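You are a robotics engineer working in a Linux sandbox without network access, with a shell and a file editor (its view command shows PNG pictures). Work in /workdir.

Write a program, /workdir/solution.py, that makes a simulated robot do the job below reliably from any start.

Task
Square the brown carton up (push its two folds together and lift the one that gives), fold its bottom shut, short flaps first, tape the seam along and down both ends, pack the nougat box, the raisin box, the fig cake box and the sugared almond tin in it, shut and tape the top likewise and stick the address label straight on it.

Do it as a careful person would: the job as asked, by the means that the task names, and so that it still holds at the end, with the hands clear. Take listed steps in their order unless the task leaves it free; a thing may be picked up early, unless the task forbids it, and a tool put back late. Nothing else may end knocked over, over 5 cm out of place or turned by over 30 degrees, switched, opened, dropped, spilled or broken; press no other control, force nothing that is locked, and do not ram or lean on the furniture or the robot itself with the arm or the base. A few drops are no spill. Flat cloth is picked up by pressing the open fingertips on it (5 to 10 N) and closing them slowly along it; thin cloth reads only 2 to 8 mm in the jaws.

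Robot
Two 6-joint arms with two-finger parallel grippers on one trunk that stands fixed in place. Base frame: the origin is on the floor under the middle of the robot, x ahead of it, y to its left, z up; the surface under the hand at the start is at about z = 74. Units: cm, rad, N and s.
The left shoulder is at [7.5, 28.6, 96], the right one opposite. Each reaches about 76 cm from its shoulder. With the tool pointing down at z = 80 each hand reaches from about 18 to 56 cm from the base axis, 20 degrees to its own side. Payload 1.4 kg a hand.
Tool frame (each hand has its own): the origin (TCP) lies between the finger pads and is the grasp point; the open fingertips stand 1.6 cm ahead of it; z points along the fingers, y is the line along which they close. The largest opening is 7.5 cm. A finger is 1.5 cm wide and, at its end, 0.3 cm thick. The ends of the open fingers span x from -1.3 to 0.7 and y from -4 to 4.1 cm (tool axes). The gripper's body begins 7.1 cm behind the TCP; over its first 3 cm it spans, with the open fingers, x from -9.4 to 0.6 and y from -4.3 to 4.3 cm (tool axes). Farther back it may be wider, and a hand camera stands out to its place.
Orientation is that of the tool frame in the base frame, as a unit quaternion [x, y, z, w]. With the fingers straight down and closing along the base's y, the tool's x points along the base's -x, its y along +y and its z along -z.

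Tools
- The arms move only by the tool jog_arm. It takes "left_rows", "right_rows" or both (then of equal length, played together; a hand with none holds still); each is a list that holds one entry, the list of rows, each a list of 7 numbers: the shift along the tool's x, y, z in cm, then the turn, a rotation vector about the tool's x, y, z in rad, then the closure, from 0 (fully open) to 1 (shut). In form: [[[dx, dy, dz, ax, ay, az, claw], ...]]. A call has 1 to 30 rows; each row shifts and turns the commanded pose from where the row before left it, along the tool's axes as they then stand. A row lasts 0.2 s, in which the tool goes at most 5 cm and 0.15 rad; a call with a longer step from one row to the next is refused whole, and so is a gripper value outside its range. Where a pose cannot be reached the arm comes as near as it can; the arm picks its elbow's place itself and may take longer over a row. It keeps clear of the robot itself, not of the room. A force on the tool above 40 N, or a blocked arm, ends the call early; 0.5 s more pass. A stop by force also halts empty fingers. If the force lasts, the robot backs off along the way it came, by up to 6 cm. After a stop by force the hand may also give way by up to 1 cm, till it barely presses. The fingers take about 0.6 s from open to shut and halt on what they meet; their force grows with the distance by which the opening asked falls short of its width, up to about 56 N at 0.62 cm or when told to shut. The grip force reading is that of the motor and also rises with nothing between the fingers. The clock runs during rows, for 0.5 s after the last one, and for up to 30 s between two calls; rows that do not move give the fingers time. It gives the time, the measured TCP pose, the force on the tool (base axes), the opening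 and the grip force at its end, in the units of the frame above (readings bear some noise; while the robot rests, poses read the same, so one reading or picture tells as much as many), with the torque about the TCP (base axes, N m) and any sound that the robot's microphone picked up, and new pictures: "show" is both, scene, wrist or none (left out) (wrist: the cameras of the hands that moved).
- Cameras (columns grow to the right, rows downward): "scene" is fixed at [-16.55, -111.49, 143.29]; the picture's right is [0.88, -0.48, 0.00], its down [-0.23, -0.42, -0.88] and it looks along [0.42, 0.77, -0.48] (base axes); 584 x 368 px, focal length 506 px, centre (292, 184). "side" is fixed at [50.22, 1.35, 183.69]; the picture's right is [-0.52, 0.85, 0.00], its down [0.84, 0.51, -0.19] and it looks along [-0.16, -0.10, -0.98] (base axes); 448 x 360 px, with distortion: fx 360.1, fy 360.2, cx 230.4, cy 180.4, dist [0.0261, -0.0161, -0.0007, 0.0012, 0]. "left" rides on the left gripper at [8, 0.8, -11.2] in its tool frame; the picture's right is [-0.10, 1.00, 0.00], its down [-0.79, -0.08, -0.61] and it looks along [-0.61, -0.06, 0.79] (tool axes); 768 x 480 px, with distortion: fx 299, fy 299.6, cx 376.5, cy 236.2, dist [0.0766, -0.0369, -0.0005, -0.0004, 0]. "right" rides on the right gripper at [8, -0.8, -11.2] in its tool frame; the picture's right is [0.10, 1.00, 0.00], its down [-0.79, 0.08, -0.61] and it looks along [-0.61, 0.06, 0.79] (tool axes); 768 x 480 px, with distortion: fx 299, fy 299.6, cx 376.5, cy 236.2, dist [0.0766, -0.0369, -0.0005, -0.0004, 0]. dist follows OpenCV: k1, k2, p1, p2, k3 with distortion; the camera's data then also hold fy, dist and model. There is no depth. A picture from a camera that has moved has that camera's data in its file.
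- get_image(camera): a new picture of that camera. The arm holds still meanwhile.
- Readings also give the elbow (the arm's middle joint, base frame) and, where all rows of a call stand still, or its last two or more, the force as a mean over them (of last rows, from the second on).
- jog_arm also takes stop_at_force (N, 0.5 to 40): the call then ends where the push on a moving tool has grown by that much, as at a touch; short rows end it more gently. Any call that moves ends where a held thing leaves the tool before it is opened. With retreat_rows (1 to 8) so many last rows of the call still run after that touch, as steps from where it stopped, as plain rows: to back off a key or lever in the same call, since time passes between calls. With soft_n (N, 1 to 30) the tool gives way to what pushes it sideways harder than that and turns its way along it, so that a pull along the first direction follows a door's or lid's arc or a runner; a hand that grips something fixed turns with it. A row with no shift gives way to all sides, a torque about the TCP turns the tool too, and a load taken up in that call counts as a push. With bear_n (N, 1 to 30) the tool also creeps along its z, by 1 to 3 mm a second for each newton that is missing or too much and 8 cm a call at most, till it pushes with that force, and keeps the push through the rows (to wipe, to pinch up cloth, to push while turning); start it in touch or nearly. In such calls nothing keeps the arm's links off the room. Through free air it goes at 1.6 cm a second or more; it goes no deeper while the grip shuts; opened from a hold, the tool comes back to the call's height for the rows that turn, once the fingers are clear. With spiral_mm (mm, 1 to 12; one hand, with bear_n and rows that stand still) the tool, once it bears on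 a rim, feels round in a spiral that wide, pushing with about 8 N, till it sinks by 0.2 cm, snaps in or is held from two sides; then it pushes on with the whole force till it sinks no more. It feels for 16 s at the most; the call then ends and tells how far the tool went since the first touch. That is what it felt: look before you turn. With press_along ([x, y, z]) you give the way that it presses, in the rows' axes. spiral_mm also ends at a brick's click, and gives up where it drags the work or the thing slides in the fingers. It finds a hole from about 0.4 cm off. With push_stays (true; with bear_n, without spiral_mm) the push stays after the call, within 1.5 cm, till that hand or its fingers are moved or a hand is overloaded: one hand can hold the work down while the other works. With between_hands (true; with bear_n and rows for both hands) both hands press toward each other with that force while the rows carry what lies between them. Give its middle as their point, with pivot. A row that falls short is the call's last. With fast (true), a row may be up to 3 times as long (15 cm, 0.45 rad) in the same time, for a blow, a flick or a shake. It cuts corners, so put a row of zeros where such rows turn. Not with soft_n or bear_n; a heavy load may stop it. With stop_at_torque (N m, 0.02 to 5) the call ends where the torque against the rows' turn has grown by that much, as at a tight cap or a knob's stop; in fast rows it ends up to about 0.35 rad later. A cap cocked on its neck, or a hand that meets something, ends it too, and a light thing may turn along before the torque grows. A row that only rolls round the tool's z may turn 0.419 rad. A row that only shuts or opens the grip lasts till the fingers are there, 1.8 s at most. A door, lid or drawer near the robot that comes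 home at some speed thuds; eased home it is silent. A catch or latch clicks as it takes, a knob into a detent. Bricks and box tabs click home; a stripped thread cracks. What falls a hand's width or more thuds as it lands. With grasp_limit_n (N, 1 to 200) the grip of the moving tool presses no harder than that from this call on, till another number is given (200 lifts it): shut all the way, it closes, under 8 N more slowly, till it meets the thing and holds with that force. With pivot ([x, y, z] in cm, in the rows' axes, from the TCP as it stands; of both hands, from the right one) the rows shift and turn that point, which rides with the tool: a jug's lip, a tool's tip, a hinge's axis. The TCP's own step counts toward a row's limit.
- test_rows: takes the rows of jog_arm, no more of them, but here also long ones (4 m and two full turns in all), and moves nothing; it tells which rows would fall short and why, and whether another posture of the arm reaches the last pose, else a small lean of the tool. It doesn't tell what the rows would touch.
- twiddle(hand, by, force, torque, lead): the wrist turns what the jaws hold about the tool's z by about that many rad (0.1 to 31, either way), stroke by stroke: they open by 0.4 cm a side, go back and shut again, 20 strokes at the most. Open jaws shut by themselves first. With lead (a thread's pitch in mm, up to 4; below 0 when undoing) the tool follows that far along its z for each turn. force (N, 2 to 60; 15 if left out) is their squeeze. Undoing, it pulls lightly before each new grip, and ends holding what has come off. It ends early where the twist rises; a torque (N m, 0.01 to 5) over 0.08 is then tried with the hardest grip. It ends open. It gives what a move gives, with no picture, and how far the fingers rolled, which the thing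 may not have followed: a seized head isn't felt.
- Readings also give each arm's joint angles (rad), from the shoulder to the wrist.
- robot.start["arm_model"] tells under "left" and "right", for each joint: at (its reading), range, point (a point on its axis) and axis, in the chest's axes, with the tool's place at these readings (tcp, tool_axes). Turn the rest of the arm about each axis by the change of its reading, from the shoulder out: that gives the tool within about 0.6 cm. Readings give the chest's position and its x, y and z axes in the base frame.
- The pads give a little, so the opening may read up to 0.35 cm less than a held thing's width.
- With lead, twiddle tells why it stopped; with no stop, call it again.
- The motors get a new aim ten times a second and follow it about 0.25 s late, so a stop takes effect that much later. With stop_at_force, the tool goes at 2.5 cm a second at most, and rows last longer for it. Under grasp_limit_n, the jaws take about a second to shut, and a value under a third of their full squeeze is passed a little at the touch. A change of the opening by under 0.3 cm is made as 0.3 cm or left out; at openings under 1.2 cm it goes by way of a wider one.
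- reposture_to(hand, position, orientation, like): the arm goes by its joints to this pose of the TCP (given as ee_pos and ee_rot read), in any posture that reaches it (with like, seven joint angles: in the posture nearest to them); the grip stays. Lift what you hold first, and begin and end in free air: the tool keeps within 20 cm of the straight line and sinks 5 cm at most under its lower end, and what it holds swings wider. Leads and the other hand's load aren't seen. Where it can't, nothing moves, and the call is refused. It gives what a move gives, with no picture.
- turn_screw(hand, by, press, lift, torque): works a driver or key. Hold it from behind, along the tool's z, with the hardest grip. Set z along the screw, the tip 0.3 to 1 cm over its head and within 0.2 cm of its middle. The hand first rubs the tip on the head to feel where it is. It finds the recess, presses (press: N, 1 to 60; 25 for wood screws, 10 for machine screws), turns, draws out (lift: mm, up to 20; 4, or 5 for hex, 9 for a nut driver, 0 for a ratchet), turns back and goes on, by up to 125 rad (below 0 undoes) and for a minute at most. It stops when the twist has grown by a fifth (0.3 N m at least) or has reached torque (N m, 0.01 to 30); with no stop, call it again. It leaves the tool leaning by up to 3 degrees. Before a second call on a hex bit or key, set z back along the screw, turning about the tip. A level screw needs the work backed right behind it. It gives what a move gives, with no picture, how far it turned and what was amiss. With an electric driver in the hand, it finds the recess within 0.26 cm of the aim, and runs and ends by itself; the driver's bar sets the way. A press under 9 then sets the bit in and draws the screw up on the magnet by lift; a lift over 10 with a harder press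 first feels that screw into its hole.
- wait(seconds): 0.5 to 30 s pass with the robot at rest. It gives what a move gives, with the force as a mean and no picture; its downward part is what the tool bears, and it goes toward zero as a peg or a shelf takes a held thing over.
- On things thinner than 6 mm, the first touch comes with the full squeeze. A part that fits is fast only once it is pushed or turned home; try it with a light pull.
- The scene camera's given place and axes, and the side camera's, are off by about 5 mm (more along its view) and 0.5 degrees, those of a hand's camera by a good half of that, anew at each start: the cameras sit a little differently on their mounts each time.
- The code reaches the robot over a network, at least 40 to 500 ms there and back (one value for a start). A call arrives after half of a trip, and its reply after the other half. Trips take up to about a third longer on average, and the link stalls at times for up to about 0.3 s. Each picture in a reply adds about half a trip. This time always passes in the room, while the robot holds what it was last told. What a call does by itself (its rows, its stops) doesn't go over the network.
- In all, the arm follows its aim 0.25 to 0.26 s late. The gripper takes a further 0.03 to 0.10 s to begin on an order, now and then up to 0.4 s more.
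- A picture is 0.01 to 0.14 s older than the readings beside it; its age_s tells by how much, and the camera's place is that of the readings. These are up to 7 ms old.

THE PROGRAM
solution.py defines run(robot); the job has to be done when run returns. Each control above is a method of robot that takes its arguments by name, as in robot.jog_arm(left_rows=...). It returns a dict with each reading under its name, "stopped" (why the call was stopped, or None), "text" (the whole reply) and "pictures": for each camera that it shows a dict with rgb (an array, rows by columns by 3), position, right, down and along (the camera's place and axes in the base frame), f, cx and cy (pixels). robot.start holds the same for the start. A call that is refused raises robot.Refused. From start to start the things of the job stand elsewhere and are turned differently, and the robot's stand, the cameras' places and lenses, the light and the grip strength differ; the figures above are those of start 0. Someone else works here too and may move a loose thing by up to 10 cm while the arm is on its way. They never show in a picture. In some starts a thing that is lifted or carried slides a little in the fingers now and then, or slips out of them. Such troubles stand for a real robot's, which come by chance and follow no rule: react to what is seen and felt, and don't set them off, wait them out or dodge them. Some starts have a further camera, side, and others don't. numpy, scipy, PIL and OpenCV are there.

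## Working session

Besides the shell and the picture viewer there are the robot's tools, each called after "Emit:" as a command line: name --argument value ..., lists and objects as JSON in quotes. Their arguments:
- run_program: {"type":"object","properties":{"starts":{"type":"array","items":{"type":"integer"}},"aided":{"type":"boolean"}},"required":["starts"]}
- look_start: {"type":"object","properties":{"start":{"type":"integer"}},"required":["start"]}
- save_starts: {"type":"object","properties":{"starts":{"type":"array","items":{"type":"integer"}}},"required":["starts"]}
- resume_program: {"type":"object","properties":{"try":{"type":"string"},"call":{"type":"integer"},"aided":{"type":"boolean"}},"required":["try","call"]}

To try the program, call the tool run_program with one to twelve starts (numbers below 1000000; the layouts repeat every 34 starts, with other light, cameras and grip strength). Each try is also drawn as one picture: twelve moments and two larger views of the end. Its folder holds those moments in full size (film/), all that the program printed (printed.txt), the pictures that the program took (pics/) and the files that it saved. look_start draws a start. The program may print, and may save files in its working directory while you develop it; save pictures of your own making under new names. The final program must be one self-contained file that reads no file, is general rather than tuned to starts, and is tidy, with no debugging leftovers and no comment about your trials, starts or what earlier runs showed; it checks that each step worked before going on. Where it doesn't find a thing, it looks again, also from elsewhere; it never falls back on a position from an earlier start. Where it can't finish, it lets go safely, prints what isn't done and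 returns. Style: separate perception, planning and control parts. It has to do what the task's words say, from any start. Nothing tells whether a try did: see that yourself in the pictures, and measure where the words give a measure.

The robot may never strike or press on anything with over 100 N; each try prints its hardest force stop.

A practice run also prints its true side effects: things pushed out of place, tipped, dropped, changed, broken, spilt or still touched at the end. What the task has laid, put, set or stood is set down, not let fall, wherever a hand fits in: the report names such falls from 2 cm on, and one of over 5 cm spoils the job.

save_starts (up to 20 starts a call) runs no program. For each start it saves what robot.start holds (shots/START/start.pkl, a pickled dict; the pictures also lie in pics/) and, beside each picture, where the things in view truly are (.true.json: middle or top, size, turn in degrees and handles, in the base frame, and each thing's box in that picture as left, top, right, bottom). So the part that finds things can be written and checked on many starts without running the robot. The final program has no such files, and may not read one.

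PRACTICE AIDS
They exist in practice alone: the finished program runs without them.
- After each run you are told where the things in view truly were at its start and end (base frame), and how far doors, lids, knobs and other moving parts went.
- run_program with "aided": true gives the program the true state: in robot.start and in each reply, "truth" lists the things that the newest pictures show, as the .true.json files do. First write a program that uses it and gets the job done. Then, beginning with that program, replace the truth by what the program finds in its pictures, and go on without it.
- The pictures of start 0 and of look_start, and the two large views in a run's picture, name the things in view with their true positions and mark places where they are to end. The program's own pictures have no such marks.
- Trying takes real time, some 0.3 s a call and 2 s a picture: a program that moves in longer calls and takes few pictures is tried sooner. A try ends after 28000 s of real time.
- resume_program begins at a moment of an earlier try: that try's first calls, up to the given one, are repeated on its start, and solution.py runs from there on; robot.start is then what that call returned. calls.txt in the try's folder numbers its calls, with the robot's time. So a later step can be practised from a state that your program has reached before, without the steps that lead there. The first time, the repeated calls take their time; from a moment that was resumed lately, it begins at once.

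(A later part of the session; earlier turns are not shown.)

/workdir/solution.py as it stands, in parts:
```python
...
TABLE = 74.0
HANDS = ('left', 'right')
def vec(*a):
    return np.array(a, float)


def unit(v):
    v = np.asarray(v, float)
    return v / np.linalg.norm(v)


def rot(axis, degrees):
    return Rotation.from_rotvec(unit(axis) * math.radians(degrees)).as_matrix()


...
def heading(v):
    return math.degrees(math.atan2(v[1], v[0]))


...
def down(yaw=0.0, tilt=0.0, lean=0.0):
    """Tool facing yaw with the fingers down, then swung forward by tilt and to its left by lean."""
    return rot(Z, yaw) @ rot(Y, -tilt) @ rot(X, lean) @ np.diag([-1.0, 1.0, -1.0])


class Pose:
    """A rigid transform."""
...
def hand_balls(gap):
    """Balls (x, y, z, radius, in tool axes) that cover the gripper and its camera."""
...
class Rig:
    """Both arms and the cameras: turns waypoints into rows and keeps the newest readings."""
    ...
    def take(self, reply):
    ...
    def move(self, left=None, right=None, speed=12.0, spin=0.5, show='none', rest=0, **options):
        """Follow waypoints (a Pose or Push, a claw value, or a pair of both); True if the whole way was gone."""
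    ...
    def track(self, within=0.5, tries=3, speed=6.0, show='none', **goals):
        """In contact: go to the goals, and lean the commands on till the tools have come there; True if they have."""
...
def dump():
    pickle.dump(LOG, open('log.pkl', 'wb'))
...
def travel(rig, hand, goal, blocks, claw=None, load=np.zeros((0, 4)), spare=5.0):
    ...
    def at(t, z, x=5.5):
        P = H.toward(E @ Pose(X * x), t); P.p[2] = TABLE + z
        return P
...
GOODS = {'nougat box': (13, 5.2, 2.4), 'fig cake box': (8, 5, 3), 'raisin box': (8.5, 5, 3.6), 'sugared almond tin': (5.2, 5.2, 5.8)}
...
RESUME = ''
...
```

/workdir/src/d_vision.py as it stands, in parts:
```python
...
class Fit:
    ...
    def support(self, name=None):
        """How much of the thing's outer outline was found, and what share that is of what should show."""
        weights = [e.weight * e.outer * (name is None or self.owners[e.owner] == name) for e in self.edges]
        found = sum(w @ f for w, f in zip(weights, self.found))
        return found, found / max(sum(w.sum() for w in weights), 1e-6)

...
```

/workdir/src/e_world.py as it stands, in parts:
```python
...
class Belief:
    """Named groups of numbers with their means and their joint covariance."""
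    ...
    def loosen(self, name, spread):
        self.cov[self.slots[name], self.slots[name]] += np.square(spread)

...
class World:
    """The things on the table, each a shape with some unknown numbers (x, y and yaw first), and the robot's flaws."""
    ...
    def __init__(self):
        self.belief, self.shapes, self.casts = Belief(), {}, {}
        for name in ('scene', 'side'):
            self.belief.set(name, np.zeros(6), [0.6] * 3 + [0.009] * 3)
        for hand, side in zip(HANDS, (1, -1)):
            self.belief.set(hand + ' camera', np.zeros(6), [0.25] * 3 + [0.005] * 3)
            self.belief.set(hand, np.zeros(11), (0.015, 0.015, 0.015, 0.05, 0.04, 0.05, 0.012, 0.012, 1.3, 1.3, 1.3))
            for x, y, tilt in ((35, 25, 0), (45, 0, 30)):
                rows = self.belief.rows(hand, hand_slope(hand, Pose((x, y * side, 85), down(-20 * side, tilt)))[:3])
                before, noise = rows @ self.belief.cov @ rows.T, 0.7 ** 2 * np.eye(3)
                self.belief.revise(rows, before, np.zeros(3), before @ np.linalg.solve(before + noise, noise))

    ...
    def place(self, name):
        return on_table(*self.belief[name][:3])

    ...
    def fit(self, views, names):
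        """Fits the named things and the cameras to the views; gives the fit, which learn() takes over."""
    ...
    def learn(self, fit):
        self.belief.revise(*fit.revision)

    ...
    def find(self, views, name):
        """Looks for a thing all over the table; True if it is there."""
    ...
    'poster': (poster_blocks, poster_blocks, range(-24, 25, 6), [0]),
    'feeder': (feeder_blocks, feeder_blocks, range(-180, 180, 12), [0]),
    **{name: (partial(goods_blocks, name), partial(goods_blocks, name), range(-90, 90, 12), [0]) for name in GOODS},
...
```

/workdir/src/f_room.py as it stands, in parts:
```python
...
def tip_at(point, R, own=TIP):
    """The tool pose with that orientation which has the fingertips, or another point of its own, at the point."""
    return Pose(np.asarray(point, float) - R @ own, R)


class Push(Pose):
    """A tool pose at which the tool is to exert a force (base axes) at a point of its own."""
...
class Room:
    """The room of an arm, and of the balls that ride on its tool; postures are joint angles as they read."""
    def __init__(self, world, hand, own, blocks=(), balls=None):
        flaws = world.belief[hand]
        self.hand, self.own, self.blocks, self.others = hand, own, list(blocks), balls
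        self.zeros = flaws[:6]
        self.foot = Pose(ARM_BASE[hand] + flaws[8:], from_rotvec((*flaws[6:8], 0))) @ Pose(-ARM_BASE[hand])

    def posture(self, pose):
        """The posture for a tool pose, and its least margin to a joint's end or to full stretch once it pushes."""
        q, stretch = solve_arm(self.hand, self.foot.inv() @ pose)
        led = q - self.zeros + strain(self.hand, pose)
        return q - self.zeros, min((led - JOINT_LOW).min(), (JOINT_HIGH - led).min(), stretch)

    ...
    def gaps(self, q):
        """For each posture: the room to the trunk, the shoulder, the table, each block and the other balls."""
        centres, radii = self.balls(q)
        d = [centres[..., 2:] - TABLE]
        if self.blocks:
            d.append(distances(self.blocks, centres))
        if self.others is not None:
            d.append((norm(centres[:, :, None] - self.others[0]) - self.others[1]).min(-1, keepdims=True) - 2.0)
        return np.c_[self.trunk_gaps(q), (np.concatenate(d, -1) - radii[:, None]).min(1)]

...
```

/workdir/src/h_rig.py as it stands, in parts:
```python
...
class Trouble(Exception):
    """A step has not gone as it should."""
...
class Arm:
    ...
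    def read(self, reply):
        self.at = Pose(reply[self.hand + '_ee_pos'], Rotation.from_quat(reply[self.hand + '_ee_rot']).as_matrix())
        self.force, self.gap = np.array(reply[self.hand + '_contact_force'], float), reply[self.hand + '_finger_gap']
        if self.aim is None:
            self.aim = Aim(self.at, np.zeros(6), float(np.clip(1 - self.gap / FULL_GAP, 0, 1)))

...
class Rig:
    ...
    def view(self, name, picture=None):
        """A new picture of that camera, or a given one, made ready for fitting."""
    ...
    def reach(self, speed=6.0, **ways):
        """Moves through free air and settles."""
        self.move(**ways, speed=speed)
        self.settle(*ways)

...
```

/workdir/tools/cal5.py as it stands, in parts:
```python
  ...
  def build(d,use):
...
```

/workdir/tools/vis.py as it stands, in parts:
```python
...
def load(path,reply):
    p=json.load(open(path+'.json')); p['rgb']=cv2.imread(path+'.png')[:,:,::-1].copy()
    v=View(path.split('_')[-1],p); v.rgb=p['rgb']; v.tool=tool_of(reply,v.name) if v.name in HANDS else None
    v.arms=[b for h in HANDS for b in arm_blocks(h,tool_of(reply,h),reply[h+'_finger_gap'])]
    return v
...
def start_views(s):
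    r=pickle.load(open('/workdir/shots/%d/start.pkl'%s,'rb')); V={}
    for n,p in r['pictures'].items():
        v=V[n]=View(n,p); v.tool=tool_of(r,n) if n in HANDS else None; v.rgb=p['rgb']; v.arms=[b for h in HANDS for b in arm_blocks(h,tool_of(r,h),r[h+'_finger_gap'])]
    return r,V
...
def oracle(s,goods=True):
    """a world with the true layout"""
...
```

```bash
cd /workdir; python3 - <<'E'
p='src/f_room.py'; s=open(p).read()
s=s.replace("self.zeros = flaws[:6]","self.zeros, self.floor = flaws[:6], world.floor").replace("d = [centres[..., 2:] - TABLE]","d = [centres[..., 2:] - self.floor]")
open(p,'w').write(s)
p='src/e_world.py'; s=open(p).read()
s=s.replace("self.belief, self.shapes, self.casts = Belief(), {}, {}\n","self.belief, self.shapes, self.casts = Belief(), {}, {}\n        self.floor = TABLE + FEEDER_HEIGHT + 1\n")
s=s.replace("'feeder': (feeder_blocks, feeder_blocks, range(-180, 180, 12), [0]),","'feeder': (feeder_blocks, feeder_blocks, range(-60, 61, 12), [0]),")
open(p,'w').write(s)
E
cat > src/i_eyes.py <<'E'


def look_pose(hand, x, y, z, yaw, tilt, roll):
    """A pose of the left hand from which it looks over the table, or the like one of the right hand."""
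    side = 1 if hand == 'left' else -1
    return tip_at((x, side * (y + 4) - 4, z), down(side * yaw, tilt) @ rot(Z, side * roll))


class Eyes:
    """Takes pictures, from the places that it takes, and brings the world up to date with them."""
    REST = (28, 30, 101, -15, 18, 0)
    ROUNDS = ([(36, 28, 97, 0, 8, 0), (38, 24, 95, -20, 20, 70), (47, 14, 95, -22, 42, 0), (40, 18, 96, -10, 15, -70), REST],
              [(46, 36, 99, 5, 30, 0), (44, 8, 99, -25, 25, -40), (30, 14, 97, -20, -5, 30), REST])

    def __init__(self, rig, world):
        self.rig, self.world = rig, world

    def rest(self, *hands):
        for hand in hands:
            self.rig.travel(hand, look_pose(hand, *self.REST))

    def views(self, *hands):
        return [self.rig.view(name) for name in (*hands, *self.rig.fixed_cameras)]

    def survey(self):
        """Finds all the things, and on the way learns how far the hands are from their readings."""
        rig, world = self.rig, self.world
        first = [rig.view(name, picture) for name, picture in rig.robot.start['pictures'].items()]
        for name in ('carton', 'table', 'poster'):
            world.find(first, name)
        for looks in self.ROUNDS:
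            views = {hand: [] for hand in HANDS}
            for look in looks:
                for hand in HANDS[::-1]:
                    rig.travel(hand, look_pose(hand, *look), 0)
                    views[hand].append(rig.view(hand))
                if world.shapes:
                    world.learn(world.fit([views[hand][-1] for hand in HANDS], list(world.shapes)))
            fixed = self.views()
            for name in (name for name in LOOKS if name not in world.shapes):
                world.find(views['left' if name in ('table', 'feeder', *GOODS) else 'right'] + fixed, name)
            if len(world.shapes) == len(LOOKS):
                world.floor = TABLE
                return
        raise Trouble('not found: ' + ', '.join(name for name in LOOKS if name not in world.shapes))
E
cat > dev/dbg.py <<'E'


# ---- development only
import json, pickle, time, base64, zlib, re, sys, traceback
np.set_printoptions(precision=1, suppress=True, linewidth=200)
LOG, TRUTH, STATES, CALLS, T0 = [], {}, {}, [0], time.time()
TRACE = open('trace.txt', 'w')
def tidy(s): return re.sub(r'(?<=\d)\.(?=[ \]])', '', re.sub(r'\[ +', '[', re.sub(' +', ' ', s)))
def say(*a, loud=False):
    s = tidy('#%d ' % CALLS[0] + ' '.join('%.2f' % v if isinstance(v, float) else str(v) for v in a))
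    TRACE.write(s + '\n'); TRACE.flush()
    if loud: print(s)
def _truths(reply):
    for t in reply.get('truth') or []:
        TRUTH[t['name'].replace('brown carton ', '').replace('brown carton', 'front wall')] = dict(t, call=CALLS[0])
def _where():
    f, o = sys._getframe(2), []
    while f and len(o) < 3:
        if not isinstance(f.f_locals.get('self'), Rig) and f.f_code.co_name[0] not in '<_': o.append('%s:%d' % (f.f_code.co_name, f.f_lineno))
        f = f.f_back
    return ' '.join(o)
_call = Rig.call
def _dcall(self, name, **args):
    r = _call(self, name, **args); CALLS[0] += 1; _truths(r)
    LOG.append(dict({k: v for k, v in r.items() if k not in ('pictures', 'text')}, call=CALLS[0], name=name, args=args, where=_where(), real=time.time() - T0,
                    err={h: a.error for h, a in self.arms.items()}, flaws={h: self.world.belief[h].copy() for h in HANDS}))
    for k, v in r.items():
        if 'out of reach' in k: say('!!', k[:5], str(v)[:110], _where(), loud=True)
    if r.get('stopped'): say('!!', r['stopped'][:110], _where(), loud=True)
    if r.get('heard'): say('heard', r['heard'])
    for c, p in (r.get('pictures') or {}).items():
        cv2.imwrite('c%03d_%s.png' % (CALLS[0], c), p['rgb'][:, :, ::-1])
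        json.dump({k: np.asarray(v).tolist() for k, v in p.items() if k != 'rgb'}, open('c%03d_%s.json' % (CALLS[0], c), 'w'))
    return r
Rig.call = _dcall
def true_state():
    """middle pose (z toward the top), shear, top flaps, bottom flaps of the newest truth; None if too few parts"""
    T = {k: v for k, v in TRUTH.items() if v['call'] >= CALLS[0] - 3}
    th = next((T[k]['now'] for k in ('left wall', 'right wall') if k in T), None)
    if th is None: return None
    cs = cos_sin; d = vec(-cs(th)[0], cs(th)[1], 0); n = vec(cs(th)[1], cs(th)[0], 0); a, b = [], []
    for w, (c, out) in {'front': (vec(0, -7.5, 0), -Y), 'back': (vec(0, -7.5, 0) + 15 * d, Y), 'left': (vec(11, -7.5, 0) + 7.5 * d, n), 'right': (vec(-11, -7.5, 0) + 7.5 * d, -n)}.items():
        if w + ' wall' in T: a.append(c); b.append(T[w + ' wall']['centre'])
        for end, sg in (('bottom', -1), ('top', 1)):
            t = T.get('%s %s flap' % (w, end))
            if t: co, si = cs(t['now']); a.append(c + Z * sg * ((4.8 if w in ('front', 'back') else 4.4) + 3.75 * co) - out * 3.75 * si); b.append(t['centre'])
    if len(a) < 4: return None
    a, b = np.array(a), np.array(b, float); R = Rotation.align_vectors(b - b.mean(0), a - a.mean(0))[0].as_matrix(); K = Pose(b.mean(0) - R @ a.mean(0), R)
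    fl = lambda end: np.array([T.get('%s %s flap' % (w, end), {}).get('now', np.nan) for w in ('left', 'back', 'right', 'front')])
    return K @ Pose((-7.5 * cs(th)[0], -7.5 + 7.5 * cs(th)[1], 0)), 90 - th, fl('top'), fl('bottom')
def true_text(name='carton'):
    if name != 'carton':
        t = TRUTH.get({'gun': 'red tape gun', 'feeder': 'address label', 'label': 'address label'}.get(name, name))
        return '' if not t or t['call'] < CALLS[0] - 14 else 'TRUE %s y%s t%s' % (np.array(t['centre']), t.get('yaw'), t.get('tilt'))
    st = true_state()
    if not st: return ''
    M, sh, top, bot = st; up = M.R[2, 2]
    if abs(up) > 0.9: return 'TRUE %s yaw %.0f sh %.0f up%s low%s' % (M.p, M.yaw, sh * np.sign(up), *[f.round() for f in ((top, bot) if up > 0 else (bot[[0, 3, 2, 1]], top[[0, 3, 2, 1]]))])
    return 'TRUE %s z-axis %.0f/%.0f sh %.0f T%s B%s' % (M.p, heading(M.R[:, 2]), math.degrees(math.asin(up)), sh, top.round(), bot.round())
def _flat(v):
    if isinstance(v, partial): return ('PARTIAL', _flat(v.func), _flat(list(v.args)), _flat(v.keywords))
    if callable(v) and hasattr(v, '__name__'): return ('NAME', v.__name__)
    if type(v).__name__ in globals() and hasattr(v, '__dict__'): return ('OBJ', type(v).__name__, _flat({k: x for k, x in vars(v).items() if k not in ('robot', 'rig', 'world', 'eyes', 'last')}))
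    if isinstance(v, dict): return {k: _flat(x) for k, x in v.items()}
    if isinstance(v, list): return [_flat(x) for x in v]
    return v
def _unflat(v):
    if isinstance(v, tuple) and v and isinstance(v[0], str):
        if v[0] == 'PARTIAL': return partial(_unflat(v[1]), *_unflat(v[2]), **_unflat(v[3]))
        if v[0] == 'NAME': return globals()[v[1]]
        if v[0] == 'OBJ': o = object.__new__(globals()[v[1]]); vars(o).update(_unflat(v[2])); return o
    if isinstance(v, dict): return {k: _unflat(x) for k, x in v.items()}
    if isinstance(v, list): return [_unflat(x) for x in v]
    return v
def mark(job, name):
    STATES[name] = dict(call=CALLS[0], name=name, parts=[_flat(o)[2] for o in (job, job.world, job.rig)], truth=dict(TRUTH))
    pickle.dump(STATES, open('states.pkl', 'wb')); pickle.dump(LOG, open('log.pkl', 'wb'))
    say('== mark', name, 'sim %.0f real %.0f' % (next((r['time'] for r in LOG[::-1] if 'time' in r), 0), time.time() - T0))
def restore(job):
    if not RESUME: return None
    s = pickle.loads(zlib.decompress(base64.b64decode(RESUME)))
    for o, part in zip((job, job.world, job.rig), s['parts']): vars(o).update(_unflat(part))
    job.rig.take(job.rig.robot.start); CALLS[0] = s['call']; TRUTH.update(s['truth'])
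    return s['name']
_find = World.find
def _dfind(self, views, name, *a, **k):
    t = time.time(); ok = _find(self, views, name, *a, **k)
    say('find', name, *((self.belief[name], '%.0f %.2f' % self.last.support(name)) if ok else ('NONE',)), true_text(name), '%.0fs' % (time.time() - t)); return ok
World.find = _dfind
E
cat > tools/build.py <<'E'
#!/usr/bin/env python3
# build.py final | dev/x.py [run start mark]  -> solution.py
import sys,pickle,base64,zlib,glob
src=''.join(open(f).read() for f in sorted(glob.glob('/workdir/src/[a-z]_*.py')))
if sys.argv[1]!='final':
    res=''
    if len(sys.argv)>2:
        d=glob.glob('/workdir/runs/%03d_start%s'%(int(sys.argv[2]),sys.argv[3]))[0]
        s=pickle.load(open(d+'/states.pkl','rb'))[sys.argv[4]]
        res=base64.b64encode(zlib.compress(pickle.dumps(s))).decode(); print('resume',d,s['call'])
    src+=open('/workdir/dev/dbg.py').read()+'\nRESUME = %r\n'%res+open(sys.argv[1]).read()
compile(src,'solution.py','exec'); open('/workdir/solution.py','w').write(src); print(len(src.splitlines()),'lines')
E
cat > dev/x_drag.py <<'E'
class J: pass
def run(robot):
    job = J(); world = job.world = World(); rig = job.rig = Rig(robot, world); eyes = job.eyes = Eyes(rig, world); _truths(robot.start)
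    try:
        eyes.survey(); mark(job, 'survey')
        for h in HANDS: say(h, world.belief[h][:8] * 57.3, world.belief[h][8:])
        for own, R, claw, name in ((vec(-0.25, 0, 1.6), down(15, 0), 1, 'flat'), (vec(0.5, 0, 1.6), down(15, 20), 1, 'straight'), (vec(-1, 0, 1.6), down(15, -8), 1, 'back'),
                                   (vec(-0.25, 0.3, 1.6), rot(Z, 15) @ rot(Y, -25) @ down(90, 0), 1, 'side'), (vec(-1, 0.3, 1.6), rot(Z, 15) @ rot(Y, -25) @ down(90, -8), 1, 'sideback'))[:5 * (abs(world.place('carton').p[0] - 44.6) < 1)]:
            c = world.place('carton'); P = lambda d, z, f=0: Push(tip_at(c @ vec(-2, 0, z) + d, R, own), -Z * f + 0.4 * f * unit(d), own)
            rig.travel('right', P(0 * X, 4), claw); rig.reach(right=P(0 * X, 1.5))
            rig.move(right=P(0 * X, 0.5, 5), speed=3)
            for d in (-4 * Y, 3 * X - 4 * Y, 0 * X + 0.01 * Y):
                rig.track(right=P(d, 0.5, 5), tries=2, speed=4); rig.view('scene'); say(name, d, rig.at('right') @ own - c @ vec(-2, 0, 0), rig.arms['right'].force, true_text())
            rig.move(right=P(0 * X, 4)); world.belief.loosen('carton', (2, 2, 5)); world.learn(world.fit(eyes.views('right'), ['carton'])); say(world.belief['carton'])
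    except Exception:
        traceback.print_exc()
    mark(job, 'end')
E
python3 tools/build.py dev/x_drag.py; python3 - <<'E'
exec(open('/workdir/tools/vis.py').read())
W=oracle(8)
for l in Eyes.ROUNDS[0]+Eyes.ROUNDS[1]:
    print(l,[ (lambda r,q:(round(q[1],2),r.gaps(q[0][None])[0,:3].round(0)))(Room(W,h,hand_balls(7.5)),Room(W,h,hand_balls(7.5)).posture(look_pose(h,*l))) for h in HANDS])
E
```

```text
1716 lines
(36, 28, 97, 0, 8, 0) [(np.float64(0.31), array([22., 14., 14.])), (np.float64(0.3), array([22., 14., 14.]))]
(38, 24, 95, -20, 20, 70) [(np.float64(0.66), array([19., 18., 11.])), (np.float64(0.5), array([19., 17., 11.]))]
(47, 14, 95, -22, 42, 0) [(np.float64(1.15), array([18., 19., 12.])), (np.float64(1.07), array([18., 17., 12.]))]
(40, 18, 96, -10, 15, -70) [(np.float64(0.5), array([23., 22., 12.])), (np.float64(0.5), array([23., 21., 12.]))]
(28, 30, 101, -15, 18, 0) [(np.float64(0.28), array([18.,  8., 18.])), (np.float64(0.24), array([18., 11., 18.]))]
(46, 36, 99, 5, 30, 0) [(np.float64(0.67), array([23., 18., 16.])), (np.float64(0.64), array([23., 20., 16.]))]
(44, 8, 99, -25, 25, -40) [(np.float64(0.53), array([24., 26., 15.])), (np.float64(0.56), array([24., 21., 15.]))]
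(30, 14, 97, -20, -5, 30) [(np.float64(0.08), array([17., 17., 14.])), (np.float64(0.11), array([17., 15., 14.]))]
(28, 30, 101, -15, 18, 0) [(np.float64(0.28), array([18.,  8., 18.])), (np.float64(0.24), array([18., 11., 18.]))]
```

```bash
cd /workdir && ls && wc -l src/*.py dev/*.py
```

```text
dev
pics
runs
shots
solution.py
src
start0
tools
view
   153 src/a_geometry.py
    98 src/b_arms.py
    66 src/c_shapes.py
   252 src/d_vision.py
   199 src/e_world.py
   142 src/f_room.py
   407 src/g_plans.py
   246 src/h_rig.py
    45 src/i_eyes.py
   208 dev/base.py
    89 dev/dbg.py
   124 dev/debug.py
   113 dev/exp.py
    26 dev/exp2.py
    15 dev/exp3.py
    23 dev/exp_cal.py
    28 dev/exp_chain.py
    54 dev/exp_square.py
   113 dev/exp_v1.py
   158 dev/plan.py
   181 dev/rig.py
   439 dev/steps.py
   439 dev/steps_aided_v1.py
    17 dev/x_drag.py
  3635 total
```

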